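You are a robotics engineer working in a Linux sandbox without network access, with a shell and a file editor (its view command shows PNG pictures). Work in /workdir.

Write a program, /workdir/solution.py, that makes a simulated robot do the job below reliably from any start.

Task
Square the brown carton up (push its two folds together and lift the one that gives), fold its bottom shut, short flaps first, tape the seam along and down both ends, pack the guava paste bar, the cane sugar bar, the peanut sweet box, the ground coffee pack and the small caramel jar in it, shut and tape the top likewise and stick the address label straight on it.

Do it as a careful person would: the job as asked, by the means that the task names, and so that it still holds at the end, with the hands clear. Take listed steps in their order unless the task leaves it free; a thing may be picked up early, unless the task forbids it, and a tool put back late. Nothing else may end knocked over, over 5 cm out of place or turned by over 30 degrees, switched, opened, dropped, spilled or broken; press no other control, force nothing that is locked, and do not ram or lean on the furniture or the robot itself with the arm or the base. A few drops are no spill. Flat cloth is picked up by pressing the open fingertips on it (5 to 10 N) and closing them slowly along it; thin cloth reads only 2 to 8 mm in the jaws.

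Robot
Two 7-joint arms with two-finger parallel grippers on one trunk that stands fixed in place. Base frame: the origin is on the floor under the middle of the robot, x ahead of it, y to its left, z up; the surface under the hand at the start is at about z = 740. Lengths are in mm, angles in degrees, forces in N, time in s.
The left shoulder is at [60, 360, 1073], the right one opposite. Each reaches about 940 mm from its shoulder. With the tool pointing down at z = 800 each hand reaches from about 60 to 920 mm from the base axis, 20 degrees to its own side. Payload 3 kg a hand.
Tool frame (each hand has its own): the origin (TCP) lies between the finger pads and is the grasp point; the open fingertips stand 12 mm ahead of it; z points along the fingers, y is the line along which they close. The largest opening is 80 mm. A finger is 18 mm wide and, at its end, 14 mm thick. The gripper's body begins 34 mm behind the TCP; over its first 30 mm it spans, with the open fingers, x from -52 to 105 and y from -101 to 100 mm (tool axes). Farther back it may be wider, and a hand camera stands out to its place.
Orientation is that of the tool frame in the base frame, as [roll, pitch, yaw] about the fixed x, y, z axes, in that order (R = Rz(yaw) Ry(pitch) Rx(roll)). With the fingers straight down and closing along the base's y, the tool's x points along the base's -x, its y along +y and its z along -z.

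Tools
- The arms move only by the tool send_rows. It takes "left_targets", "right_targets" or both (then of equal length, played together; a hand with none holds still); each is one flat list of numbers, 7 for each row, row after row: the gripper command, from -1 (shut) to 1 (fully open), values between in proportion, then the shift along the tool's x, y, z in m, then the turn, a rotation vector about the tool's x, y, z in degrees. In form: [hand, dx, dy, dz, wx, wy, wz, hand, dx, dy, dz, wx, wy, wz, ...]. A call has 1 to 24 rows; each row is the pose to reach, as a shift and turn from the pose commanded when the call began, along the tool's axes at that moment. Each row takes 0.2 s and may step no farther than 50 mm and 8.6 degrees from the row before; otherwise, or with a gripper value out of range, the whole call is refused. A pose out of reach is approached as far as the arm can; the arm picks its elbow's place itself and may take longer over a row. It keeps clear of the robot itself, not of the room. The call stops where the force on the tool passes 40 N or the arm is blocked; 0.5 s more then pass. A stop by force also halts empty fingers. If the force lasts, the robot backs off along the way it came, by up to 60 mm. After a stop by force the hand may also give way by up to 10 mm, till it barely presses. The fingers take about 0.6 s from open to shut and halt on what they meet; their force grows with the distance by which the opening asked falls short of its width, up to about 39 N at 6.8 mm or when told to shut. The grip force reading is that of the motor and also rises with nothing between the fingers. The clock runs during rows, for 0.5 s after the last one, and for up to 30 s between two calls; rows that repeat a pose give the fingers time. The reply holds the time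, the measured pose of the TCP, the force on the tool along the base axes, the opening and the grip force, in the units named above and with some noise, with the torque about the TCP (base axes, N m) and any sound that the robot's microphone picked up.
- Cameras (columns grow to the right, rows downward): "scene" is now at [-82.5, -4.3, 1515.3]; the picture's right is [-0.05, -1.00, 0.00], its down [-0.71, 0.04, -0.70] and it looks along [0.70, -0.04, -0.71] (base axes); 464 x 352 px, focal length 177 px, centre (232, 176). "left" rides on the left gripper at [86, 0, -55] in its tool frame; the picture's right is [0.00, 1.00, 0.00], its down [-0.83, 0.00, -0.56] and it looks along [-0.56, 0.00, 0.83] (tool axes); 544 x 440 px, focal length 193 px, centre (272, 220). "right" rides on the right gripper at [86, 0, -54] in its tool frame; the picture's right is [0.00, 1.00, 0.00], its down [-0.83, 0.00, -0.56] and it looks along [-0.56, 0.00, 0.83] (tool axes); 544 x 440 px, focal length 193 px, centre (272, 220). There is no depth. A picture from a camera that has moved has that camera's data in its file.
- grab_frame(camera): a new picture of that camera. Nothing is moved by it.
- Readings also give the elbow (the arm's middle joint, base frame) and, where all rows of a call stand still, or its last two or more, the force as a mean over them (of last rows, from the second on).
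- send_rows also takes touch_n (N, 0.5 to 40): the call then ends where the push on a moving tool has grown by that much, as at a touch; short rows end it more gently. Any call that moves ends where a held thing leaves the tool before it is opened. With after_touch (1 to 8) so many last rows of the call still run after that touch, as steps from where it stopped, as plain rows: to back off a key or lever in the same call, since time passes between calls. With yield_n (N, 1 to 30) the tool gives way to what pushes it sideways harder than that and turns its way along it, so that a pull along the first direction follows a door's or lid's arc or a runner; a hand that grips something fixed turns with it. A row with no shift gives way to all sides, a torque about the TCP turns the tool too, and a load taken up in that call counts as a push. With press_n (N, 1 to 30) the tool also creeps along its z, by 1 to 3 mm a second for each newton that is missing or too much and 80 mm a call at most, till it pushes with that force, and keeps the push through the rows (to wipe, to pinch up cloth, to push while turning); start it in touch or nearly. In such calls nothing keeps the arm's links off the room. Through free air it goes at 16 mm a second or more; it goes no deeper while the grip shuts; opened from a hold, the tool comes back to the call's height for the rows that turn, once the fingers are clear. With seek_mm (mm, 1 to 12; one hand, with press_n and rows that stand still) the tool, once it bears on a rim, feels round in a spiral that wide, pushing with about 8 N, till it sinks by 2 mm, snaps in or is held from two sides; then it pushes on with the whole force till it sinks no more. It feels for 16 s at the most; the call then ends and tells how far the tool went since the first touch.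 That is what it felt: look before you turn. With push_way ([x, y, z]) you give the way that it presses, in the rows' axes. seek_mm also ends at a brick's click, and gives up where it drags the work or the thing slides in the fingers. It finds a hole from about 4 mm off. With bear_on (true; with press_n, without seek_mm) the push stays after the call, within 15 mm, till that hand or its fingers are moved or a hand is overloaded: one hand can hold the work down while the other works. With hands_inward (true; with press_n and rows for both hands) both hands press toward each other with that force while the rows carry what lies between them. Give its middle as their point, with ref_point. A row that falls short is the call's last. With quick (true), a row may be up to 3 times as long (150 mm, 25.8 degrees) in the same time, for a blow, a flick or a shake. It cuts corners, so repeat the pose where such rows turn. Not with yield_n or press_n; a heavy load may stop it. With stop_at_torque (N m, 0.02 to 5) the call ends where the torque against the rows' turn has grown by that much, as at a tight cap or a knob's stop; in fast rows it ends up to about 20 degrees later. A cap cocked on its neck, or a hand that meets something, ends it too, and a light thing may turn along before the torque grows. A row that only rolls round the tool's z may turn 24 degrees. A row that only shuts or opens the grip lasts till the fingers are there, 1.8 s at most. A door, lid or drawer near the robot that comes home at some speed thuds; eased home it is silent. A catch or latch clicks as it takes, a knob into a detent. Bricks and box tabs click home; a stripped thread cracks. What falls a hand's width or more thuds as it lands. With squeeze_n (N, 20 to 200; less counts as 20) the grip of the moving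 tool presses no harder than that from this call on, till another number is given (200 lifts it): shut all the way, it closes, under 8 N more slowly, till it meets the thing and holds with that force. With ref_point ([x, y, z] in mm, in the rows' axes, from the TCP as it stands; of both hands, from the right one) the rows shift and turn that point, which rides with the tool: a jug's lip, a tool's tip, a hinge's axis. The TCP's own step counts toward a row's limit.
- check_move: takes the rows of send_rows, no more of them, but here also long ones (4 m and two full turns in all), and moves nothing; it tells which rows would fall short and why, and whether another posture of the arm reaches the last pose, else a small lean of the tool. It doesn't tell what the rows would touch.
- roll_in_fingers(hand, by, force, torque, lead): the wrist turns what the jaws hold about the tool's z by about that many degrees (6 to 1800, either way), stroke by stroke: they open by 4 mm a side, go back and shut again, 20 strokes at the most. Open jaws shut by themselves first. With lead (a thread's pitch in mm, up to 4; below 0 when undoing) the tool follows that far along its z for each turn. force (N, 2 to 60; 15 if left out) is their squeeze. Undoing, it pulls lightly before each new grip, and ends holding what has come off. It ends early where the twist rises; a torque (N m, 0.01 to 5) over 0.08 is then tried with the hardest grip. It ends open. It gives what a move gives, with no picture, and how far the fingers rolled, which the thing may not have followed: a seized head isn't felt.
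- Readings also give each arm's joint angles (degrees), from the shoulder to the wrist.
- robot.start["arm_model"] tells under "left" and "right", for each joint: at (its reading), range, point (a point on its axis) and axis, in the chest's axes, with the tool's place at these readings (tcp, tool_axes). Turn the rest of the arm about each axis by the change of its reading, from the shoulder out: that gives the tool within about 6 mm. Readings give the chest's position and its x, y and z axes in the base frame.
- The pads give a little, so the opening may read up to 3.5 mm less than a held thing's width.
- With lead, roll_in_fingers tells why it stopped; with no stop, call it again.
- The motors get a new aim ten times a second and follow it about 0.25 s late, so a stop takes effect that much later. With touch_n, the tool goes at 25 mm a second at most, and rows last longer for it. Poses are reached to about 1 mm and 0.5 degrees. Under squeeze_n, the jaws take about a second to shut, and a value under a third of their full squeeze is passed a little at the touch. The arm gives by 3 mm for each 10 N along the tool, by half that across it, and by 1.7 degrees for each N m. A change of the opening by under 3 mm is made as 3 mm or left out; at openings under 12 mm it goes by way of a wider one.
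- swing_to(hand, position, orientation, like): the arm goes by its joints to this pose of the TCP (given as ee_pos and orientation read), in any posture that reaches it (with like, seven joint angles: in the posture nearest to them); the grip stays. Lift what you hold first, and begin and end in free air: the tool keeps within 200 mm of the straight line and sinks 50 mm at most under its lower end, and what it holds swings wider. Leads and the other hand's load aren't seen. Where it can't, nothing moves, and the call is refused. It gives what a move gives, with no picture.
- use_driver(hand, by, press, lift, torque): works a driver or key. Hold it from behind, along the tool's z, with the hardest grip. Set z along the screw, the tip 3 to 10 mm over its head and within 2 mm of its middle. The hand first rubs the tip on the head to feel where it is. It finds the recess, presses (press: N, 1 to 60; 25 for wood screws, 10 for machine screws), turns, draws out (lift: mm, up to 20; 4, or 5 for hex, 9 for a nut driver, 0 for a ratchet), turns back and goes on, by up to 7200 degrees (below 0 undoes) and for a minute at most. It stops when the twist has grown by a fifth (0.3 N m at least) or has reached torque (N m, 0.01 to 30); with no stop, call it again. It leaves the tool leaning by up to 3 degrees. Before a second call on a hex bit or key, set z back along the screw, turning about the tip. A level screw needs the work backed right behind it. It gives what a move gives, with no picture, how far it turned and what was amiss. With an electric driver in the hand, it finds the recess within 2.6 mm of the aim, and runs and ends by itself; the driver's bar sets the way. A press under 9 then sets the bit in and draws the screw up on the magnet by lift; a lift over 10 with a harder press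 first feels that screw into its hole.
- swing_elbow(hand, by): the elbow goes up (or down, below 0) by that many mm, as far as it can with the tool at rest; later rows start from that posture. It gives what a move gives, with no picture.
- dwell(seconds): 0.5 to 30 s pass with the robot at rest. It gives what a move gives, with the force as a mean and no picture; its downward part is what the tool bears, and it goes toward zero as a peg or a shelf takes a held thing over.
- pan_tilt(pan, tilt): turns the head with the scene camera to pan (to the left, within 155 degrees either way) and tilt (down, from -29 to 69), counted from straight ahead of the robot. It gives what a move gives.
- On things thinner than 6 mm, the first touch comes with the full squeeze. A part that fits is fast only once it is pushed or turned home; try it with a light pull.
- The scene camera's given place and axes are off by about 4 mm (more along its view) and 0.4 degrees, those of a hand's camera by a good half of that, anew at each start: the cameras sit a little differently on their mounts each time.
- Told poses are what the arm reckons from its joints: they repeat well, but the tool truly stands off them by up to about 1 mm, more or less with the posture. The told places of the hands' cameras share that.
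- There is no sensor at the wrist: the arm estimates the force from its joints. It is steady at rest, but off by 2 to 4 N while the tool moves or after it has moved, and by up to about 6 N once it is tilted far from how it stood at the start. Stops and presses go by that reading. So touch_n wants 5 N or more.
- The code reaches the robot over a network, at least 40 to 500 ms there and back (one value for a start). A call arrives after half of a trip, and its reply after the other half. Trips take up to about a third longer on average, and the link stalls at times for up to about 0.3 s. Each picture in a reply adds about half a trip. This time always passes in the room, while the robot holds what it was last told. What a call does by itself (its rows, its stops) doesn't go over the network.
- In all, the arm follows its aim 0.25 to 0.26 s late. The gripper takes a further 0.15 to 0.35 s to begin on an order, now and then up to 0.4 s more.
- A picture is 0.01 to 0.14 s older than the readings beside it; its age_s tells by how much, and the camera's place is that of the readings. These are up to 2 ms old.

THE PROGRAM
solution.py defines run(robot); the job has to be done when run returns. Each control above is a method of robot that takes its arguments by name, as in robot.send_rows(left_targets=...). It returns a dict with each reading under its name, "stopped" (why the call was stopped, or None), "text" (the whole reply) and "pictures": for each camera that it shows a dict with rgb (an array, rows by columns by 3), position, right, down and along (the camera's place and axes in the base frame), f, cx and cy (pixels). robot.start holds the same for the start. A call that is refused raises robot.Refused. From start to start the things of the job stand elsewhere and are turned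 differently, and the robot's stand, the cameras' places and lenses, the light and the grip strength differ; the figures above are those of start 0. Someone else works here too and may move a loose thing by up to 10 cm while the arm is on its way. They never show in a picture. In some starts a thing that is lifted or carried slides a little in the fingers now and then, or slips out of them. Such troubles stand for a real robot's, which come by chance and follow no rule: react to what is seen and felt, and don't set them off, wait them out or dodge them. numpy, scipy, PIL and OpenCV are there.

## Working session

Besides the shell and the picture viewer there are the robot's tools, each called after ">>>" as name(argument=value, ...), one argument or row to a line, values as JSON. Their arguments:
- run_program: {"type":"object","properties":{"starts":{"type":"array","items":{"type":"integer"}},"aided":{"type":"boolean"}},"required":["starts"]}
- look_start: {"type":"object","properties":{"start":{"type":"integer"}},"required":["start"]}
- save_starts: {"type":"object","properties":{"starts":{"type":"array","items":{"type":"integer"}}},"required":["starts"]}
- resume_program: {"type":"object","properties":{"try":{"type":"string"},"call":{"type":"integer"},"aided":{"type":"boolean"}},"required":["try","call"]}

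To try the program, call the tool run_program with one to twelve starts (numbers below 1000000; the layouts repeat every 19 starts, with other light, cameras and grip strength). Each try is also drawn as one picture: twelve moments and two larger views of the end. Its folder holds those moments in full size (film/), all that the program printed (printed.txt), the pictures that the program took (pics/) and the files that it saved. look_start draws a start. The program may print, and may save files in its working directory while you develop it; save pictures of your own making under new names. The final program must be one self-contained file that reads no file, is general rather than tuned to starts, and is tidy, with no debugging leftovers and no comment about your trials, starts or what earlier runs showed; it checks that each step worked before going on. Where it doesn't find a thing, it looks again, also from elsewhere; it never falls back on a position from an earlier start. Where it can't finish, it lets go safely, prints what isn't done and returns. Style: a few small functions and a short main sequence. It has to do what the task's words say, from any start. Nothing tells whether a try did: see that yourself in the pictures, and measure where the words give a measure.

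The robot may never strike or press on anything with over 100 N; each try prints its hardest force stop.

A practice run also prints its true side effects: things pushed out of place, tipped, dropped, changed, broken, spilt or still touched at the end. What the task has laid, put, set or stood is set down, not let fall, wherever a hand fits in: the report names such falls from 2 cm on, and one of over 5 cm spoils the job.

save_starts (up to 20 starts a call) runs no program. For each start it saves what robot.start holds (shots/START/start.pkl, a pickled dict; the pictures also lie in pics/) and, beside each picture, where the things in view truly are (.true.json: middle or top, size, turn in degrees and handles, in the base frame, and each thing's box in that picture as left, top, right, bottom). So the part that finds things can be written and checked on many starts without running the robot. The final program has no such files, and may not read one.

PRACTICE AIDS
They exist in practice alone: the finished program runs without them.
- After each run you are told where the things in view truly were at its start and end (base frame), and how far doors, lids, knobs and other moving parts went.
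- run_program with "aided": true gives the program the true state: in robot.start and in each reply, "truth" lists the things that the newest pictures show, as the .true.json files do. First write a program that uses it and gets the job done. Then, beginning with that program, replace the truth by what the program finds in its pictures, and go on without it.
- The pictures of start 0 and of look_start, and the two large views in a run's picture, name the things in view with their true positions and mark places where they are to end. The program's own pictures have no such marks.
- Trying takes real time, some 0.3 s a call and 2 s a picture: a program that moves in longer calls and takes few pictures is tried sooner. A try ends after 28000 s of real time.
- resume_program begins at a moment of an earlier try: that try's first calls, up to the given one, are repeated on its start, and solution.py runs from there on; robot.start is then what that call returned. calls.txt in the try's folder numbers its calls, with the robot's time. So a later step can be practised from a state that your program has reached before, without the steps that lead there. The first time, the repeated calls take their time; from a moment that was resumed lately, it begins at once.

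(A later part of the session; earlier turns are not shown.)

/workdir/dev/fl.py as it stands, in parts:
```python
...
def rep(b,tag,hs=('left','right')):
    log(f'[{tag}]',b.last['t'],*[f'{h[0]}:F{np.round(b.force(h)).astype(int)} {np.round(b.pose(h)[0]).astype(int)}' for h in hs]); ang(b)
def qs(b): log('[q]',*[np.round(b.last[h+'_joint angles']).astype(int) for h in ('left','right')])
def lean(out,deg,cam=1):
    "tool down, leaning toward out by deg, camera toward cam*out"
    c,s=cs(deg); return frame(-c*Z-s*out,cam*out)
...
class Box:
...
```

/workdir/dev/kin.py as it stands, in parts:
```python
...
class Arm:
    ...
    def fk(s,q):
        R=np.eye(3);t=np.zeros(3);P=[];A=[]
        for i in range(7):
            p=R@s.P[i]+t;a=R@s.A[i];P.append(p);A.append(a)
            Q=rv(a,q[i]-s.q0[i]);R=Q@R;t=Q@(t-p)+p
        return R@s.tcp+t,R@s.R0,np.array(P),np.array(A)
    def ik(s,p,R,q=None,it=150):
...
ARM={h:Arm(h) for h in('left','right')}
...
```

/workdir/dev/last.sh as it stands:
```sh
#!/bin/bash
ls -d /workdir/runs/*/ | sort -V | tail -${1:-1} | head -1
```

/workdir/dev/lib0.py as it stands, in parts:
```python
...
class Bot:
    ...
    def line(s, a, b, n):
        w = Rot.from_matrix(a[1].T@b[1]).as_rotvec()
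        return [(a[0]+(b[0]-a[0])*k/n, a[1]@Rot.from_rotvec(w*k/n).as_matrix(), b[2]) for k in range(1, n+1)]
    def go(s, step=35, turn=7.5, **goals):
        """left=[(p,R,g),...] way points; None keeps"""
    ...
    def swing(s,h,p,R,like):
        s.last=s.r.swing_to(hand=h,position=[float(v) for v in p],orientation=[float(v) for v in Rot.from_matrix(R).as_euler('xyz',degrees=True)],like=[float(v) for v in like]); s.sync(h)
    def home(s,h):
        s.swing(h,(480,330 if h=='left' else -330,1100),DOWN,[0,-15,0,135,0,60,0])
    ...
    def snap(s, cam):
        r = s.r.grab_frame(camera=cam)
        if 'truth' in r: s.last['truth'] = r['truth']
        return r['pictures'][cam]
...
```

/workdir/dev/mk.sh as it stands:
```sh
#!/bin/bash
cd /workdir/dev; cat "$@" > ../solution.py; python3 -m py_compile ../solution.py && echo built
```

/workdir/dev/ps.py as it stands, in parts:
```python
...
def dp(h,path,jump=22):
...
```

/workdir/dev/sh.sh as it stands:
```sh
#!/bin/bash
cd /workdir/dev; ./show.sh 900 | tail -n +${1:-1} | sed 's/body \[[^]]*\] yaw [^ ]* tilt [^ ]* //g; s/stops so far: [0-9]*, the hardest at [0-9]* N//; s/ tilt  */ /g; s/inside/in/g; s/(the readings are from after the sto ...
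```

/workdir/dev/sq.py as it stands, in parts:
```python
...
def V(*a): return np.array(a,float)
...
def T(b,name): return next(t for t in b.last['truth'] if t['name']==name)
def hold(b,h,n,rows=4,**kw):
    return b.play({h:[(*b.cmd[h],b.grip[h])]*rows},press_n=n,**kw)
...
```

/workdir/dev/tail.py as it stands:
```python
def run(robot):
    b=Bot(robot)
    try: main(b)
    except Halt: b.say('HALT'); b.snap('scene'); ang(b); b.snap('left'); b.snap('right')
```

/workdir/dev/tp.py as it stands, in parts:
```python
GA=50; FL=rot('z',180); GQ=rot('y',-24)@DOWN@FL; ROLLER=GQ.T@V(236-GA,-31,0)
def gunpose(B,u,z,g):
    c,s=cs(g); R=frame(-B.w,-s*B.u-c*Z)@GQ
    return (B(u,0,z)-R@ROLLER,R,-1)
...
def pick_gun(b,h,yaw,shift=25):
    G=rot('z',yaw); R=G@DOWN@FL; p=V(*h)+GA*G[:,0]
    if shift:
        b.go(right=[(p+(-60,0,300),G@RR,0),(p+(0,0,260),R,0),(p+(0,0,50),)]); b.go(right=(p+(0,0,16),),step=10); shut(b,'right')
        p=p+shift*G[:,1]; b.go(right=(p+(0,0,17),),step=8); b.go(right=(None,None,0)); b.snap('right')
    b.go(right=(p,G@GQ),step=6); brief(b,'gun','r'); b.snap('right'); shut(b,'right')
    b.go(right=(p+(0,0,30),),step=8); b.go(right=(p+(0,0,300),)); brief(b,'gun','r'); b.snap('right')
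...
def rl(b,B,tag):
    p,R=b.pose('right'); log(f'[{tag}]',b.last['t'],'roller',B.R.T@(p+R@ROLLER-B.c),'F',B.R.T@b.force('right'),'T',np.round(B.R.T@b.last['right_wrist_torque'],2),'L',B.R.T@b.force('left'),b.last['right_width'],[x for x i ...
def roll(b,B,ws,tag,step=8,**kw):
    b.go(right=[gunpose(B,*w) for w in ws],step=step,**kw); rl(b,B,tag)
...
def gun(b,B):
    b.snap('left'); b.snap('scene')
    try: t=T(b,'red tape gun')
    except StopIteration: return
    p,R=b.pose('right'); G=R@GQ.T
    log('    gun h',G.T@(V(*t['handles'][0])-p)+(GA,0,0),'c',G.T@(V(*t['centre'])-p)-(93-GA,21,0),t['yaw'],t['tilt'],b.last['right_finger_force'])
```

```bash
cd /workdir/dev; cat e7.py; cat ps.py; cat kin.py; cat geo.py; ls
```

```text
def main(b):
    drag17(b)
    square(b,586,-45)
    c=T(b,'brown carton back wall')['centre']
    stand(b,c[0],c[1],(625,-20),-46)
    b.home('right'); b.home('left'); b.snap('scene')
    splay(b,centre(b)); shorts(b,centre(b)); longs(b,centre(b)); centre(b)
from kin import *
for f in ('sq.py','fl.py','tp.py'): exec(open(f).read())
def sp1(w,u,v):
    u=u-w*(w@u); v=v-w*(w@v); return np.arctan2(w@np.cross(u,v),u@v)
def sp2(w1,w2,u,v):
    c=w1@w2; a=(c*(w2@u)-w1@v)/(c*c-1); b=(c*(w1@v)-w2@u)/(c*c-1); n=np.cross(w1,w2)
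    g=(u@u-a*a-b*b-2*a*b*c)/(n@n)
    if g<0: return []
    return [(sp1(w1,z,v),sp1(w2,u,z)) for z in (a*w1+b*w2+s*np.sqrt(g)*n for s in (1,-1))]
def allik(h,p,R,step=4,margin=3):
    m=ARM[h]; A,P=m.A,m.P; lo,hi=np.degrees(m.rng.T); out=[]; Sh,W=P[1],P[5]
    Rg=R@m.R0.T; tg=p-Rg@m.tcp
    for q7 in np.arange(lo[6]+margin,hi[6]-margin,step):
        Q7=rv(A[6],-(np.radians(q7)-m.q0[6])); G=Rg@Q7; t=Rg@(P[6]-Q7@P[6])+tg
        d=np.linalg.norm(G@W+t-Sh); w=A[3]; u=W-P[3]; v=Sh-P[3]; dd=d*d-(w@(u-v))**2; u=u-w*(w@u); v=v-w*(w@v)
        c=(u@u+v@v-dd)/2/np.linalg.norm(u)/np.linalg.norm(v)
        if abs(c)>1: continue
        for d4 in (sp1(w,u,v)+s*np.arccos(c) for s in (1,-1)):
            q4=(np.degrees(d4+m.q0[3])+180)%360-180
            if not 28<q4<hi[3]-margin: continue
            R4=rv(w,d4); a=R4.T@(Sh-P[3])+P[3]-W; b=G.T@(Sh-t)-W; b*=np.linalg.norm(a)/np.linalg.norm(b)
            for d5,d6 in sp2(A[4],A[5],b,a):
                M=G@(R4@rv(A[4],d5)@rv(A[5],d6)).T
                for d1,d2 in sp2(A[0],A[1],A[2],M@A[2]):
                    N=(rv(A[0],d1)@rv(A[1],d2)).T@M; d3=sp1(A[2],A[1],N@A[1])
                    q=np.degrees(np.array([d1,d2,d3,d4,d5,d6,0])+m.q0); q[:6]=(q[:6]+180)%360-180; q[6]=q7
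                    if (q>lo+margin).all() and (q<hi-margin).all() and abs(q[0])<100: out.append(q)
    return np.array(out)
def dp(h,path,jump=22):
    "path of best least margin"
    lo,hi=np.degrees(ARM[h].rng.T); prev=None; hist=[]
    for i,(p,R) in enumerate(path):
        Q=allik(h,p,R)
        if not len(Q): return 'none at %d'%i
        m=np.minimum(Q-lo,hi-Q).min(1)
        if prev is None: sc=m; bp=None; cost=0*m
        else:
            D=np.abs(Q[:,None]-prev[None]).max(2); S_=np.where(D<jump,np.minimum(sc[None],m[:,None]),-99)
            bp=(S_-.01*(cost[None]+D**2/10)).argmax(1); k=np.arange(len(Q)); sc=S_[k,bp]; cost=cost[bp]+D[k,bp]**2/10
            if sc.max()<0: return 'break at %d'%i
        prev=Q; hist.append((Q,bp))
    j=(sc-.01*cost).argmax(); best=sc[j]; o=[]
    for Q,bp in hist[::-1]:
        o.append(Q[j]); j=bp[j] if bp is not None else 0
    return best,np.array(o[::-1])
def dense(ws,n=5):
    ws=np.array(ws,float); return [a+(b-a)*k/n for a,b in zip(ws,ws[1:]) for k in range(n)]+[ws[-1]]
import numpy as np, pickle
from scipy.spatial.transform import Rotation as Rot
from lib0 import *
S=pickle.load(open('/workdir/shots/0/start.pkl','rb'))
def rv(a,t):
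    K=np.array([[0,-a[2],a[1]],[a[2],0,-a[0]],[-a[1],a[0],0]]); return np.eye(3)+np.sin(t)*K+(1-np.cos(t))*K@K
class Arm:
    def __init__(s,h):
        m=S['arm_model'][h]; c=np.array(S['chest position'])
        s.q0=np.radians(m['at']); s.P=np.array(m['point'])+c; s.A=np.array([unit(a) for a in m['axis']])
        s.tcp=np.array(m['tcp'])+c; s.R0=np.array(m['tool_axes']).T; s.rng=np.radians(m['range'])
        s.home=np.radians([0,10,0,110,0,60,0])
    def fk(s,q):
        R=np.eye(3);t=np.zeros(3);P=[];A=[]
        for i in range(7):
            p=R@s.P[i]+t;a=R@s.A[i];P.append(p);A.append(a)
            Q=rv(a,q[i]-s.q0[i]);R=Q@R;t=Q@(t-p)+p
        return R@s.tcp+t,R@s.R0,np.array(P),np.array(A)
    def ik(s,p,R,q=None,it=150):
        q=(s.home if q is None else np.radians(q)).copy()
        for k in range(it):
            x,Q,P,A=s.fk(q)
            e=np.r_[(p-x)/300,Rot.from_matrix(R@Q.T).as_rotvec()]
            if np.linalg.norm(e)<1e-3:break
            J=np.vstack([np.cross(A,x-P).T/300,A.T])
            n=np.linalg.norm(e)
            if n>.3:e=e*.3/n
            free=np.ones(7)
            for _ in range(3):
                Jf=J*free
                d=Jf.T@np.linalg.solve(Jf@Jf.T+1e-3*np.eye(6),e)
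                bad=((q+d<s.rng[:,0])|(q+d>s.rng[:,1]))&(free>0)
                if not bad.any():break
                free[bad]=0
            q=np.clip(q+d,s.rng[:,0],s.rng[:,1])
        x,Q,P,A=s.fk(q)
        return np.degrees(q),np.linalg.norm(p-x),np.degrees(Rot.from_matrix(R@Q.T).magnitude()),P
ARM={h:Arm(h) for h in('left','right')}
def chk(h,p,R,q=None,tag=''):
    q,e,a,P=ARM[h].ik(np.array(p,float),R,q)
    print(tag,h,np.round(p),'q',np.round(q).astype(int),'err %.0f %.0f'%(e,a),'elbow',np.round(P[3]),'wrist',np.round(P[4]));return q
if __name__=='__main__':
    print(ARM['right'].fk(np.radians([32, 43, -26, 92, 4, 52, 99]))[0])
    for y in(200,100,0,-100,-200):
        for x in (550,650,750):
            chk('right',(x,y,800),DOWN)
    for y in(150,0,-150):
        chk('right',(600,y,1000),rot('y',-90)@DOWN)
import numpy as np,json,cv2
def load(f):
    c=json.load(open(f[:-4]+'.json')); c={k:np.array(v) for k,v in c.items()}; c['rgb']=cv2.imread(f)[...,::-1]; return c
def ray(c,u,v): return c['along']+c['right']*(u-c['cx'])/c['f']+c['down']*(v-c['cy'])/c['f']
def onz(c,u,v,z): d=ray(c,u,v); return c['position']+d*(z-c['position'][2])/d[2]
def proj(c,P):
    d=np.asarray(P,float)-c['position']; z=d@c['along']; return np.stack([c['cx']+c['f']*(d@c['right'])/z,c['cy']+c['f']*(d@c['down'])/z],-1)
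def ortho(c,z,x0,x1,y0,y1,s=2,grid=50):
    xs=np.arange(x1,x0,-1/s);ys=np.arange(y1,y0,-1/s)
    X,Y=np.meshgrid(xs,ys,indexing='ij');P=np.stack([X,Y,X*0+z],-1);uv=proj(c,P).astype(np.float32)-.5
    im=cv2.remap(np.ascontiguousarray(c['rgb'][...,::-1]),uv[...,0],uv[...,1],cv2.INTER_CUBIC)
    if grid:
        for x in range(int(np.ceil(x0/grid)*grid),int(x1),grid):
            r=min(int((x1-x)*s),im.shape[0]-1);im[r,::4]=(0,255,0);cv2.putText(im,str(x),(0,r),0,.4,(0,255,255))
        for y in range(int(np.ceil(y0/grid)*grid),int(y1),grid):
            r=min(int((y1-y)*s),im.shape[1]-1);im[::4,r]=(0,255,0);cv2.putText(im,str(y),(r,10),0,.4,(0,255,255))
    return im
def plane(c,o,ax,ay,x0,x1,y0,y1,s=2,grid=20):
    xs=np.arange(x0,x1,1/s);ys=np.arange(y0,y1,1/s)
    X,Y=np.meshgrid(xs,ys);P=np.array(o)+X[...,None]*np.array(ax)+Y[...,None]*np.array(ay);uv=proj(c,P).astype(np.float32)-.5
    im=cv2.remap(np.ascontiguousarray(c['rgb'][...,::-1]),uv[...,0],uv[...,1],cv2.INTER_CUBIC)
    if grid:
        for y in range(int(np.ceil(y0/grid)*grid),int(y1),grid):
            r=int((y-y0)*s);im[r,::4]=(0,255,0);cv2.putText(im,str(y),(0,r),0,.35,(0,0,255))
        for x in range(int(np.ceil(x0/grid)*grid),int(x1),grid):
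            r=int((x-x0)*s);im[::4,r]=(0,255,0);cv2.putText(im,str(x),(r,10),0,.35,(0,0,255))
    return im
e1.py
e2.py
e3.py
e4.py
e5.py
e6.py
e7.py
e8.py
e9.py
fl.py
geo.py
kin.py
last.sh
lib0.py
log.txt
mk.sh
mont.py
ps.py
sh.sh
show.sh
sq.py
t1.py
t2.py
tail.py
tp.py
```

```bash
cd /workdir/dev; cat > e8.py <<'E'
def main(b):
    B=Box((623.7,-33.8,927),-44)
    b.home('left'); b.home('right')
    pick_gun(b,(631,-337,769),0); qs(b); gun(b,B)
E
./mk.sh lib0.py sq.py fl.py tp.py e8.py tail.py; cat show.sh
```

```text
built
#!/bin/bash
D=$(/workdir/dev/last.sh); sed 's/[a-z][a-z]f=-\?0\(\.[0-9]\)\? //g; s/bw=[0-9.]* //; s/rw=[0-9.]* //; s/; the commanded pose.*//; s/ the force on the tool changed by as much as was asked/ touch/' $D/log.txt | awk '/^\[/{if(l)print l; l=$0; next} /^       [a-z]/{sub(/^ +/," | "); l=l $0; next} {if(l)print l; l=$0} END{print l}' | cut -c1-${1:-230}
```

>>> resume_program(
  try="053_start17",
  call=69,
  aided=true,
)

```text
start 17: the program ran to its end; ended at 194 s after 17 calls; force stops 0; side effects: yard tape gun is still touched; picture: runs/055_start17/film.png
truly, at the start (base frame, mm): guava paste bar middle [888.0, 256.0, 756.0], turned 135.0 degrees; brown carton inside top [665.0, 75.0, 828.0], turned -90.0 degrees; cane sugar bar middle [648.0, 271.0, 754.0], turned -12.0 degrees; peanut sweet box middle [821.0, 438.0, 757.0], turned -116.0 degrees; ground coffee pack middle [712.0, 410.0, 759.0], turned -14.0 degrees; small caramel jar middle [658.0, 490.0, 770.0], turned -168.0 degrees; address label middle [695.0, -485.0, 815.0], turned -90.0 degrees; brown carton back wall middle [710.0, -95.0, 752.0], turned to 178.0 degrees (shut 90.0, open 0.0); brown carton back bottom flap middle [616.0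, -95.0, 752.0], turned to 0.0 degrees (shut 90.0, open 0.0); brown carton back top flap middle [804.0, -95.0, 752.0], turned to 0.0 degrees (shut 90.0, open 0.0); brown carton left bottom flap middle [620.0, 110.0, 749.0], turned to 0.0 degrees (shut 90.0, open 0.0); red tape gun middle [724.0, -316.0, 769.0], turned 2.0 degrees; brown carton front bottom flap middle [616.0, 75.0, 742.0], turned to 0.0 degrees (shut 90.0, open 0.0); brown carton left wall middle [710.0, 110.0, 749.0], turned to 2.0 degrees (shut 90.0, open 0.0); brown carton front top flap middle [804.0, 75.0, 742.0], turned to 0.0 degrees (shut 90.0, open 0.0)
truly, at the end (base frame, mm): brown carton middle [686.0, 26.0, 876.0], turned 136.0 degrees; guava paste bar middle [888.0, 256.0, 756.0], turned 135.0 degrees; brown carton inside top [626.0, -36.0, 921.0], turned 136.0 degrees; cane sugar bar middle [648.0, 271.0, 754.0], turned -12.0 degrees; peanut sweet box middle [821.0, 438.0, 757.0], turned -116.0 degrees; ground coffee pack middle [712.0, 410.0, 759.0], turned -14.0 degrees; small caramel jar middle [658.0, 490.0, 770.0], turned -168.0 degrees; address label middle [695.0, -485.0, 815.0], turned -90.0 degrees; red tape gun middle [723.0, -296.0, 1067.0], turned 0.0 degrees; brown carton left bottom flap middle [681.0, -88.0, 924.0], turned to 88.6 degrees (shut 90.0, open 0.0); brown carton left wall middle [711.0, -119.0, 876.0], turned to 87.8 degrees (shut 90.0, open 0.0); brown carton back bottom flap middle [584.0, -71.0, 955.0], turned to 49.0 degrees (shut 90.0, open 0.0); brown carton back wall middle [561.0, -94.0, 876.0], turned to 92.2 degrees (shut 90.0, open 0.0); brown carton front bottom flap middle [666.0, 6.0, 959.0], turned to 41.5 degrees (shut 90.0, open 0.0);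 label feeder middle [721.0, -485.0, 777.0], turned -90.0 degrees; brown carton right wall middle [536.0, 51.0, 876.0], turned to 87.8 degrees (shut 90.0, open 0.0)
truly, parts that move: brown carton back wall turns from 90 (shut) to 0 (open) degrees: 178 at the start, 92.2 to 178 on the way, 92.2 at the end; brown carton back bottom flap turns from 90 (shut) to 0 (open) degrees: 0 at the start, 0 to 49 on the way, 49 at the end; brown carton back top flap turns from 90 (shut) to 0 (open) degrees: 0 at the start, 0 to 1.2 on the way, 1.2 at the end; brown carton left bottom flap turns from 90 (shut) to 0 (open) degrees: 0 at the start, 0 to 88.6 on the way, 88.6 at the end; brown carton front bottom flap turns from 90 (shut) to 0 (open) degrees: 0 at the start, 0 to 41.5 on the way, 41.5 at the end; brown carton left wall turns from 90 (shut) to 0 (open) degrees: 2 at the start, 2 to 87.8 on the way, 87.8 at the end; brown carton front top flap turns from 90 (shut) to 0 (open) degrees: 0 at the start, 0 to 1.1 on the way, 1.1 at the end; brown carton right bottom flap turns from 90 (shut) to 0 (open) degrees: 88.8 at the start, 88.8 to 88.8 on the way, 88.8 at the end
```

```bash
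cd /workdir/dev; ./sh.sh; D=$(./last.sh); ls $D/pics; cat mont.py; python3 mont.py /tmp/m.png 1 3 $D/pics/*right.png $D/pics/*left.png $D/pics/*scene.png
```

```text
[gun] t=186.1 r:[ 681.2 -311.9 767.9] F[ 1. 0.9 -1. ] w40.0
[gun] t=192.5 r:[ 681. -313.2 1068. ] F[ 1.9 2.1 -5.2] w21.9
[q] [ 2 -23 2 139 1 65 4] [ 9 3 -5 123 -3 30 -173]
 gun h [-1. 0. 2.6] c [-1.1 -3.6 -0.7] 0.0 2 24.5
094_scene.json
094_scene.png
105_right.json
105_right.png
107_right.json
107_right.png
111_right.json
111_right.png
112_left.json
112_left.png
113_scene.json
113_scene.png
import sys,cv2,numpy as np
# mont.py out scale cols [r] files...
out,scale,cols=sys.argv[1],float(sys.argv[2]),int(sys.argv[3]); fs=sys.argv[4:]
flip=fs[0]=='r'
if flip: fs=fs[1:]
ims=[cv2.imread(f) for f in fs]
H=max(i.shape[0] for i in ims);W=max(i.shape[1] for i in ims)
o=[]
for f,i in zip(fs,ims):
    if flip and 'scene' not in f: i=i[::-1,::-1]
    c=np.zeros((H,W,3),np.uint8);c[:i.shape[0],:i.shape[1]]=i
    c=cv2.resize(c,None,fx=scale,fy=scale,interpolation=cv2.INTER_CUBIC if scale>1 else cv2.INTER_AREA)
    cv2.putText(c,f.split('/')[-1][:-4],(3,14),0,0.5,(0,255,0),1)
    o.append(c)
while len(o)%cols:o.append(o[0]*0)
cv2.imwrite(out,np.vstack([np.hstack(o[i:i+cols]) for i in range(0,len(o),cols)]))
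```

View /tmp/m.png

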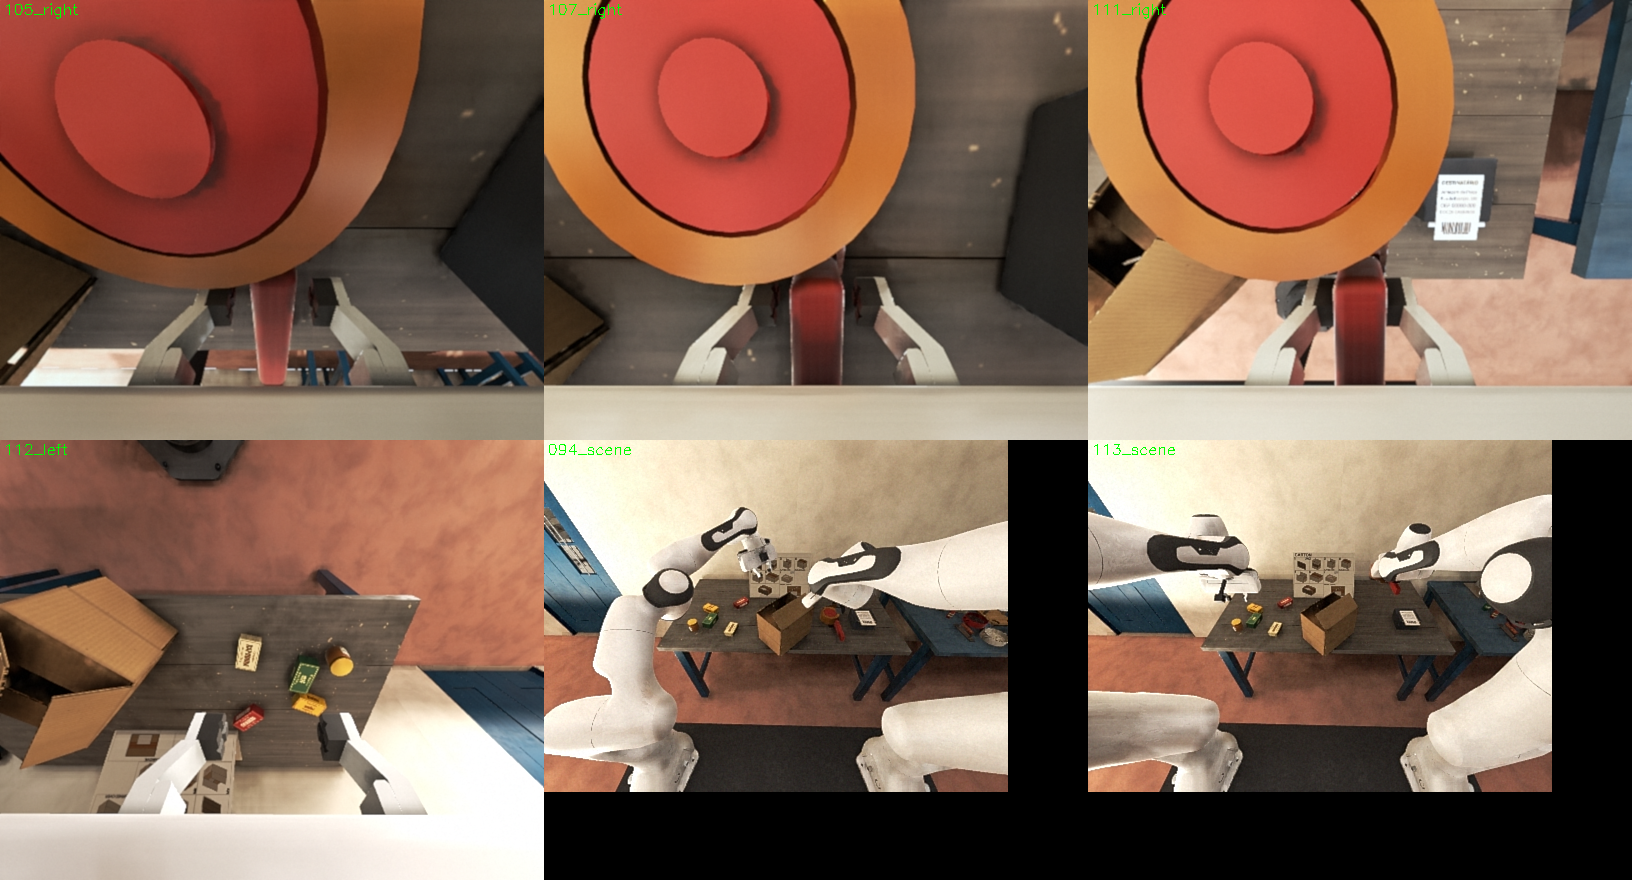

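```bash
cd /workdir/dev; cat e9.py; echo ----; cat e6.py; echo ---; for r in 044 045 048 049; do echo == $r; ls ../runs/${r}_start17/; tail -n 22 ../runs/${r}_start17/solution.py 2>/dev/null | head -18; done; cat /tmp/p1.py
```

```text
def main(b):
    B=Box((624.5,-26,927),-16)
    b.cmd['right']=gunpose(B,30,10,0)[:2]
    look(b,B(-60,170,130),B(0,0,0),up=B.u)
    for u,z in ((10,11),(-10,12),(-30,12.7),(-50,13.4),(-70,14.2)): roll(b,B,[(u,z,0)],'top %g'%z,5)
    b.snap('left')
    for z in (25,50,80,120): roll(b,B,[(-70,z,0)],'lift',8); b.snap('left')
    roll(b,B,[(50,120,0)],'away',15); b.snap('left')
    b.last=b.r.dwell(seconds=10); rl(b,B,'dwell')
----
def run(robot):
    b = Bot(robot)
    drag17(b)
    square(b,586,-45)
    b.snap('scene'); b.truth(True)
---
== 044
calls.txt
film
film.png
log.txt
pics
printed.txt
solution.py
    p,R=b.pose('right'); log(f'[{tag}]',b.last['t'],'roller',B.R.T@(p+R@ROLLER-B.c),'F',B.R.T@b.force('right'),'T',np.round(B.R.T@b.last['right_wrist_torque'],2),'L',B.R.T@b.force('left'),b.last['right_width'],[x for x in b.last['text'].split('\n') if 'ound' in x or 'hear' in x]); ang(b)
def roll(b,B,ws,tag,step=8,**kw):
    b.go(right=[gunpose(B,*w) for w in ws],step=step,**kw); rl(b,B,tag)
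def proll(b,B,ws,n,way,tag,step=8):
    "rows relative: keeps the offset that press_n has built up"
    w0=gunpose(B,*ws[0]); d=b.cmd['right'][0]-w0[0]; d=way*(d@way)
    b.go(right=[(gunpose(B,*w)[0]+d,)+gunpose(B,*w)[1:] for w in ws],step=step,press_n=n,push_way=list(b.cmd['right'][1].T@way)); rl(b,B,tag)
def main(b):
    B=Box((624.5,-26,927),-16)
    R=gunpose(B,145,-55,25)[1]
    b.go(right=((800,-300,1080),R)); qs(b); b.snap('right')
    Rh=lean(-B.u,10)
    b.go(left=[(B(-70,120,170),Rh,1),(B(-70,0,120),),(B(-70,0,75),)]); b.go(left=(B(-70,0,19),),step=8); rep(b,'h1')
    hold(b,'left',24,10,bear_on=True,push_way=list(Rh.T@-Z)); rep(b,'hold'); qs(b)
    p,R,_=gunpose(B,165,-55,25)
    b.go(right=[(p-150*B.w+40*Z,R),(p,R),gunpose(B,150,-55,25)]); rep(b,'near wall'); qs(b); b.snap('scene')
    b.go(right=gunpose(B,125,-55,25),touch_n=5,step=3); rl(b,B,'touch'); log(T(b,'red tape gun'))
    b.snap('right')
== 045
calls.txt
film
film.png
log.txt
pics
printed.txt
solution.py
def proll(b,B,ws,n,way,tag,step=8):
    "rows relative: keeps the offset that press_n has built up"
    w0=gunpose(B,*ws[0]); d=b.cmd['right'][0]-w0[0]; d=way*(d@way)
    b.go(right=[(gunpose(B,*w)[0]+d,)+gunpose(B,*w)[1:] for w in ws],step=step,press_n=n,push_way=list(b.cmd['right'][1].T@way)); rl(b,B,tag)
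def main(b):
    B=Box((624.5,-26,927),-16); Rh=b.cmd['left'][1]
    hold(b,'left',24,6,bear_on=True,push_way=list(Rh.T@-Z)); rl(b,B,'hold')
    roll(b,B,[(122,-56,25)]*5,'press')
    roll(b,B,[(122,-30,25)],'up')
    roll(b,B,[(122,-8,25)],'up')
    roll(b,B,[(123,2,22),(120,9,18),(110,11,15)],'corner',4)
    proll(b,B,[(110,11,15)]*8,12,-Z,'top')
    proll(b,B,[(110,11,15),(85,11,10)],12,-Z,'top',4)
    proll(b,B,[(85,11,10),(50,11,5)],15,-Z,'top',4); qs(b)
    b.go(left=(B(-70,0,40),),step=4); rl(b,B,'left up')
    b.go(left=[(B(-70,0,90),),(B(-70,140,130),)]); rl(b,B,'left off')
    look(b,B(150,170,110),B(100,0,0))
    b.snap('scene')
== 048
calls.txt
film
film.png
log.txt
pics
printed.txt
solution.py
    b.go(right=[(gunpose(B,*w)[0]+d,)+gunpose(B,*w)[1:] for w in ws],step=step,press_n=n,push_way=list(b.cmd['right'][1].T@way)); rl(b,B,tag)
def gun(b,B):
    b.snap('left'); b.snap('scene')
    try: t=T(b,'red tape gun')
    except StopIteration: return
    p,R=b.pose('right'); G=R@GQ.T
    log('    gun h',G.T@(V(*t['handles'][0])-p)+(GA,0,0),'c',G.T@(V(*t['centre'])-p)-(93-GA,21,0),t['yaw'],t['tilt'],b.last['right_finger_force'])
def main(b):
    B=Box((624.5,-26,927),-16); Rh=b.cmd['left'][1]
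    hold(b,'left',24,6,bear_on=True,push_way=list(Rh.T@-Z)); rl(b,B,'hold')
    roll(b,B,[(100,14,3)],'down',4)
    roll(b,B,[(100,10,3)],'down',4); gun(b,B)
    roll(b,B,[(70,10,0)],'top',5); gun(b,B)
    roll(b,B,[(30,10,0)],'top',5); qs(b); gun(b,B)
    b.go(left=(B(-70,0,40),),step=4); rl(b,B,'left up')
    b.go(left=[(B(-70,0,90),),(B(-70,140,130),)]); rl(b,B,'left off')
    look(b,B(40,170,150),B(70,0,0),up=B.u)
    b.snap('scene')
== 049
calls.txt
film
film.png
log.txt
pics
printed.txt
solution.py
    "rows relative: keeps the offset that press_n has built up"
    w0=gunpose(B,*ws[0]); d=b.cmd['right'][0]-w0[0]; d=way*(d@way)
    b.go(right=[(gunpose(B,*w)[0]+d,)+gunpose(B,*w)[1:] for w in ws],step=step,press_n=n,push_way=list(b.cmd['right'][1].T@way)); rl(b,B,tag)
def gun(b,B):
    b.snap('left'); b.snap('scene')
    try: t=T(b,'red tape gun')
    except StopIteration: return
    p,R=b.pose('right'); G=R@GQ.T
    log('    gun h',G.T@(V(*t['handles'][0])-p)+(GA,0,0),'c',G.T@(V(*t['centre'])-p)-(93-GA,21,0),t['yaw'],t['tilt'],b.last['right_finger_force'])
def main(b):
    B=Box((624.5,-26,927),-16)
    b.cmd['right']=gunpose(B,30,10,0)[:2]
    look(b,B(-60,170,130),B(0,0,0),up=B.u)
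    for u,z in ((10,11),(-10,12),(-30,12.7),(-50,13.4),(-70,14.2)): roll(b,B,[(u,z,0)],'top %g'%z,5)
    b.snap('left')
    for z in (25,50,80,120): roll(b,B,[(-70,z,0)],'lift',8); b.snap('left')
    roll(b,B,[(50,120,0)],'away',15); b.snap('left')
    b.last=b.r.dwell(seconds=10); rl(b,B,'dwell')
import sys; sys.path.insert(0,'/workdir/dev')
from ps import *
ws=[(135,-50,62),(135,0,50),(110,14,10),(0,14,-5),(-110,14,-25),(-135,0,-60),(-135,-50,-72)]
for z in (927,841):
    B=Box((624,-34,z),-44)
    r=dp('right',[gunpose(B,*w)[:2] for w in dense(ws,4)],jump=25)
    print(r[0]); 
    for w,q in zip(ws,r[1][::4]): print(w,gunpose(B,*w)[0].round(),q.round())
```

```bash
cd /workdir/dev; sed -i "s/GQ=rot('y',-24)@DOWN@FL/GQ=rot('y',-26)@DOWN@FL/" tp.py; tail -n 8 ../runs/055_start17/calls.txt | cut -c1-150
cat > e8.py <<'E'
def main(b):
    B=Box((623.7,-33.8,927),-44)
    p,R,_=gunpose(B,175,-50,62)
    b.swing('right',p+(0,0,120),R,[-20,55,25,77,76,57,-62]); qs(b); b.snap('right')
    Rh=lean(-B.u,10)
    b.go(left=[(B(-70,120,170),Rh,1),(B(-70,0,120),),(B(-70,0,75),)]); b.go(left=(B(-70,0,19),),step=8); rep(b,'h1')
    hold(b,'left',24,10,bear_on=True,push_way=list(Rh.T@-Z)); rep(b,'hold'); qs(b)
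    roll(b,B,[(175,-50,62),(150,-50,62)],'near',20); qs(b); b.snap('scene')
    b.go(right=gunpose(B,120,-50,62),touch_n=5,step=3); rl(b,B,'touch'); gun(b,B)
    b.snap('right')
E
./mk.sh lib0.py sq.py fl.py tp.py e8.py tail.py
```

```text
79 186.1 s send_rows
80 186.3 s grab_frame
81 188.6 s send_rows
82 190.2 s send_rows
83 192.5 s send_rows
84 192.8 s grab_frame
85 193.2 s grab_frame
86 193.6 s grab_frame
built
```

>>> resume_program(
  try="055_start17",
  call=86,
  aided=true,
)

```text
start 17: the program crashed; ended at 194 s after 1 calls; force stops 0; side effects: yard tape gun is still touched; picture: runs/056_start17/film.png
truly, at the start (base frame, mm): guava paste bar middle [888.0, 256.0, 756.0], turned 135.0 degrees; brown carton inside top [665.0, 75.0, 828.0], turned -90.0 degrees; cane sugar bar middle [648.0, 271.0, 754.0], turned -12.0 degrees; peanut sweet box middle [821.0, 438.0, 757.0], turned -116.0 degrees; ground coffee pack middle [712.0, 410.0, 759.0], turned -14.0 degrees; small caramel jar middle [658.0, 490.0, 770.0], turned -168.0 degrees; address label middle [695.0, -485.0, 815.0], turned -90.0 degrees; brown carton back wall middle [710.0, -95.0, 752.0], turned to 178.0 degrees (shut 90.0, open 0.0); brown carton back bottom flap middle [616.0, -95.0, 752.0], turned to 0.0 degrees (shut 90.0, open 0.0); brown carton back top flap middle [804.0, -95.0, 752.0], turned to 0.0 degrees (shut 90.0, open 0.0); brown carton left bottom flap middle [620.0, 110.0, 749.0], turned to 0.0 degrees (shut 90.0, open 0.0); red tape gun middle [724.0, -316.0, 769.0], turned 2.0 degrees; brown carton front bottom flap middle [616.0, 75.0, 742.0], turned to 0.0 degrees (shut 90.0, open 0.0); brown carton left wall middle [710.0, 110.0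, 749.0], turned to 2.0 degrees (shut 90.0, open 0.0); brown carton front top flap middle [804.0, 75.0, 742.0], turned to 0.0 degrees (shut 90.0, open 0.0)
truly, at the end (base frame, mm): brown carton middle [686.0, 26.0, 876.0], turned 136.0 degrees; guava paste bar middle [888.0, 256.0, 756.0], turned 135.0 degrees; cane sugar bar middle [648.0, 271.0, 754.0], turned -12.0 degrees; peanut sweet box middle [821.0, 438.0, 757.0], turned -116.0 degrees; ground coffee pack middle [712.0, 410.0, 759.0], turned -14.0 degrees; small caramel jar middle [658.0, 490.0, 770.0], turned -168.0 degrees; address label middle [695.0, -485.0, 815.0], turned -90.0 degrees; red tape gun middle [723.0, -296.0, 1067.0], turned 0.0 degrees; brown carton left bottom flap middle [681.0, -88.0, 924.0], turned to 88.6 degrees (shut 90.0, open 0.0); brown carton back bottom flap middle [584.0, -71.0, 955.0], turned to 49.0 degrees (shut 90.0, open 0.0); brown carton back wall middle [561.0, -94.0, 876.0], turned to 92.2 degrees (shut 90.0, open 0.0); brown carton front bottom flap middle [666.0, 6.0, 959.0], turned to 41.5 degrees (shut 90.0, open 0.0); label feeder middle [721.0, -485.0, 777.0], turned -90.0 degrees; brown carton left top flap middle [711.0, -119.0, 787.0], turned to 0.0 degrees (shut 90.0, open 0.0); brown carton right wall middle [536.0, 51.0, 876.0], turned to 87.8 degrees (shut 90.0, open 0.0); brown carton right bottom flap middle [566.0, 20.0, 924.0], turned to 88.8 degrees (shut 90.0, open 0.0)
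truly, parts that move: brown carton back wall turns from 90 (shut) to 0 (open) degrees: 178 at the start, 92.2 to 178 on the way, 92.2 at the end; brown carton back bottom flap turns from 90 (shut) to 0 (open) degrees: 0 at the start, 0 to 49 on the way, 49 at the end; brown carton back top flap turns from 90 (shut) to 0 (open) degrees: 0 at the start, 0 to 1.2 on the way, 1.2 at the end; brown carton left bottom flap turns from 90 (shut) to 0 (open) degrees: 0 at the start, 0 to 88.6 on the way, 88.6 at the end; brown carton front bottom flap turns from 90 (shut) to 0 (open) degrees: 0 at the start, 0 to 41.5 on the way, 41.5 at the end; brown carton left wall turns from 90 (shut) to 0 (open) degrees: 2 at the start, 2 to 2 on the way, 2 at the end; brown carton front top flap turns from 90 (shut) to 0 (open) degrees: 0 at the start, 0 to 1.1 on the way, 1.1 at the end; brown carton right bottom flap turns from 90 (shut) to 0 (open) degrees: 88.8 at the start, 88.8 to 88.8 on the way, 88.8 at the end
Traceback (most recent call last):
  File "solution.py", line 254, in run
    try: main(b)
         ~~~~^^^
  File "solution.py", line 245, in main
    b.swing('right',p+(0,0,120),R,[-20,55,25,77,76,57,-62]); qs(b); b.snap('right')
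    ~~~~~~~^^^^^^^^^^^^^^^^^^^^^^^^^^^^^^^^^^^^^^^^^^^^^^^^
  File "solution.py", line 71, in swing
    s.last=s.r.swing_to(hand=h,position=[float(v) for v in p],orientation=[float(v) for v in Rot.from_matrix(R).as_euler('xyz',degrees=True)],like=[float(v) for v in like]); s.sync(h)
           ~~~~~~~~~~~~^^^^^^^^^^^^^^^^^^^^^^^^^^^^^^^^^^^^^^^^^^^^^^^^^^^^^^^^^^^^^^^^^^^^^^^^^^^^^^^^^^^^^^^^^^^^^^^^^^^^^^^^^^^^^^^^^^^^^^^^^^^^^^^^^^^^^^^^^^^^^^^^^^^^^
Refused: it found no way there; nothing moved
```

```bash
cd /workdir/dev; ./sh.sh; D=$(./last.sh); tail -n 3 $D/calls.txt; python3 mont.py /tmp/m.png 1 3 $(ls $D/pics/*.png | tail -n 6)
```

```text
84 192.8 s grab_frame
85 193.2 s grab_frame
86 193.6 s grab_frame
```

View /tmp/m.png

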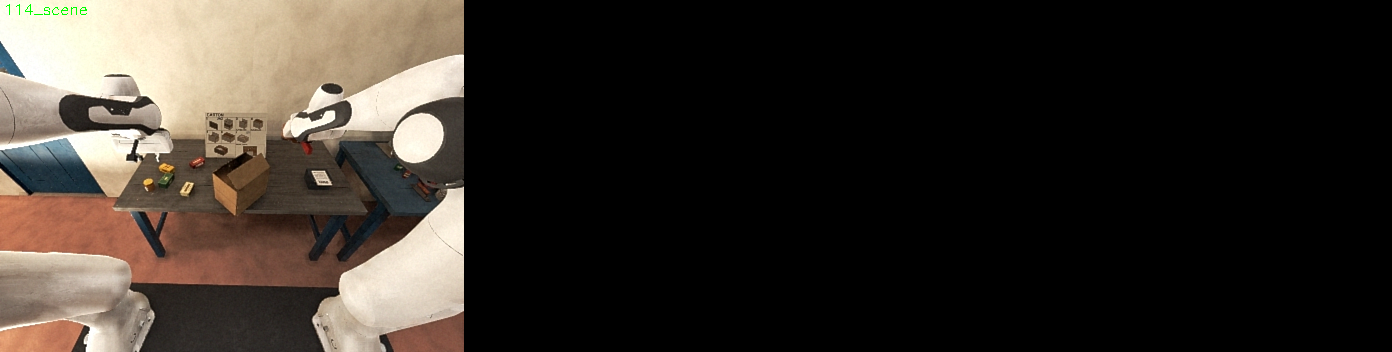

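```bash
cd /workdir/dev; cat > /tmp/p2.py <<'E'
import sys; sys.path.insert(0,'/workdir/dev')
from ps import *
B=Box((623.7,-33.8,927),-44)
p,R,_=gunpose(B,175,-50,62); p=p+(0,0,120); print(p, Rot.from_matrix(R).as_euler('xyz',degrees=True))
q0=np.array([9,3,-5,123,-3,30,-173.]); q1=ARM['right'].ik(p,R,[-20,55,25,77,76,57,-62])[0]; print(q1)
for t in np.linspace(0,1,7):
    x,Q,P,A=ARM['right'].fk(np.radians(q0+(q1-q0)*t)); G=Q@GQ.T
    print(x,'roller',x+Q@ROLLER,'gun x',G[:,0].round(2)*10,'gun z',G[:,2].round(2)*10)
p0,R0=ARM['right'].fk(np.radians(q0))[:2]
print(Rot.from_matrix(R@R0.T).as_rotvec(degrees=True))
b=Bot.__new__(Bot)
print(dp('right',[w[:2] for w in b.line((p0,R0,0),(p,R,0),20)]))
print(np.degrees(ARM['right'].rng))
E
python3 /tmp/p2.py
```

```text
[ 878.2 -279.6 1057. ] [103.1  25.  164.9]
[-19.4  51.2  22.6  65.9  69.   63.6 -46.1]
[ 681.3 -318.  1072.1] roller [ 866.9 -350.9 1065.9] gun x [10.  -0.1 -0.3] gun z [ 0.3 -0.  10. ]
[ 716.1 -307.9 1053.6] roller [ 866.3 -412.4 1008. ] gun x [ 8.8 -4.2 -2. ] gun z [ 0.6 -3.3  9.4]
[ 748.8 -291.7 1034.6] roller [ 832.7 -425.4  931.4] gun x [ 5.9 -6.4 -4.9] gun z [-0.3 -6.2  7.8]
[ 780.5 -273.5 1021. ] roller [ 784.7 -381.4  866.4] gun x [ 1.8 -5.9 -7.9] gun z [-1.9 -8.1  5.6]
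[ 812.7 -259.5 1018.5] roller [ 744.9 -294.8  846.1] gun x [-2.1 -2.6 -9.4] gun z [-3.8 -8.7  3.3]
[ 845.8 -258.4 1030.5] roller [ 731.5 -203.2  891.1] gun x [-5.1  2.1 -8.4] gun z [-5.6 -8.2  1.3]
[ 878.1 -279.6 1056.9] roller [ 749.5 -155.4  997. ] gun x [-6.4  6.1 -4.7] gun z [-6.9 -7.2  0. ]
[-69.6 -97.8 120.8]
break at 14
[[-164.  164.]
 [ -99.   99.]
 [-164.  164.]
 [   6.  174.]
 [-164.  164.]
 [ -33.  179.]
 [-209.  119.]]
```

```bash
cd /workdir/dev; cat >> /tmp/p2.py <<'E'
for g in (-30,0):
  Rm=gunpose(B,0,0,g)[1]; pm=V(780,-290,1130)
  path=b.line((p0,R0,0),(pm,Rm,0),16)+b.line((pm,Rm,0),(p,R,0),10)
  r=dp('right',[w[:2] for w in path]); print(r[0]); print(r[1][::3].round())
  q=q0
  for w in path: q,e,a,_=ARM['right'].ik(w[0],w[1],q)
  print(q,e,a)
E
python3 /tmp/p2.py | tail -n 24
```

```text
 [ -33.  179.]
 [-209.  119.]]
43.0
[[ -47.    6.   52.  121.   -5.   31. -166.]
 [ -14.    6.   17.  117.   21.   34. -166.]
 [  32.   10.  -32.  112.   49.   39. -166.]
 [  59.   21.  -65.  110.   78.   49. -162.]
 [  65.   32.  -76.  110.  101.   55. -150.]
 [  68.   39.  -80.  110.  119.   54. -134.]
 [  57.   50.  -78.  100.  118.   73. -102.]
 [  40.   49.  -63.   87.  113.   81.  -78.]
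 [  22.   53.  -46.   72.  113.   87.  -54.]]
[ -8.2  49.3   3.3  65.3  82.6  70.9 -47.7] 0.00824627373483795 0.0006179330960675335
47.66051252905004
[[ -75.   40.   89.  116.  -54.   50. -134.]
 [ -67.   28.   76.  111.  -19.   44. -134.]
 [ -51.   19.   56.  107.   15.   45. -134.]
 [ -48.   21.   53.  105.   31.   43. -122.]
 [ -49.   22.   54.  106.   47.   36. -110.]
 [ -40.   20.   47.  105.   70.   29. -102.]
 [ -46.   35.   56.   97.   52.   32.  -78.]
 [ -39.   44.   50.   86.   49.   42.  -62.]
 [ -27.   49.   34.   72.   60.   57.  -50.]]
[ -6.7  49.3   0.7  65.3  84.4  71.8 -47.7] 0.00678943286499187 0.0004896480760929914
```

```bash
cd /workdir/dev; python3 - <<'E'
s=open('e8.py').read()
s=s.replace("b.swing('right',p+(0,0,120),R,[-20,55,25,77,76,57,-62]); qs(b)","b.go(right=[((780,-290,1130),gunpose(B,0,0,0)[1]),(p+(0,0,120),R)]); qs(b)")
open('e8.py','w').write(s)
E
./mk.sh lib0.py sq.py fl.py tp.py e8.py tail.py
```

```text
built
```

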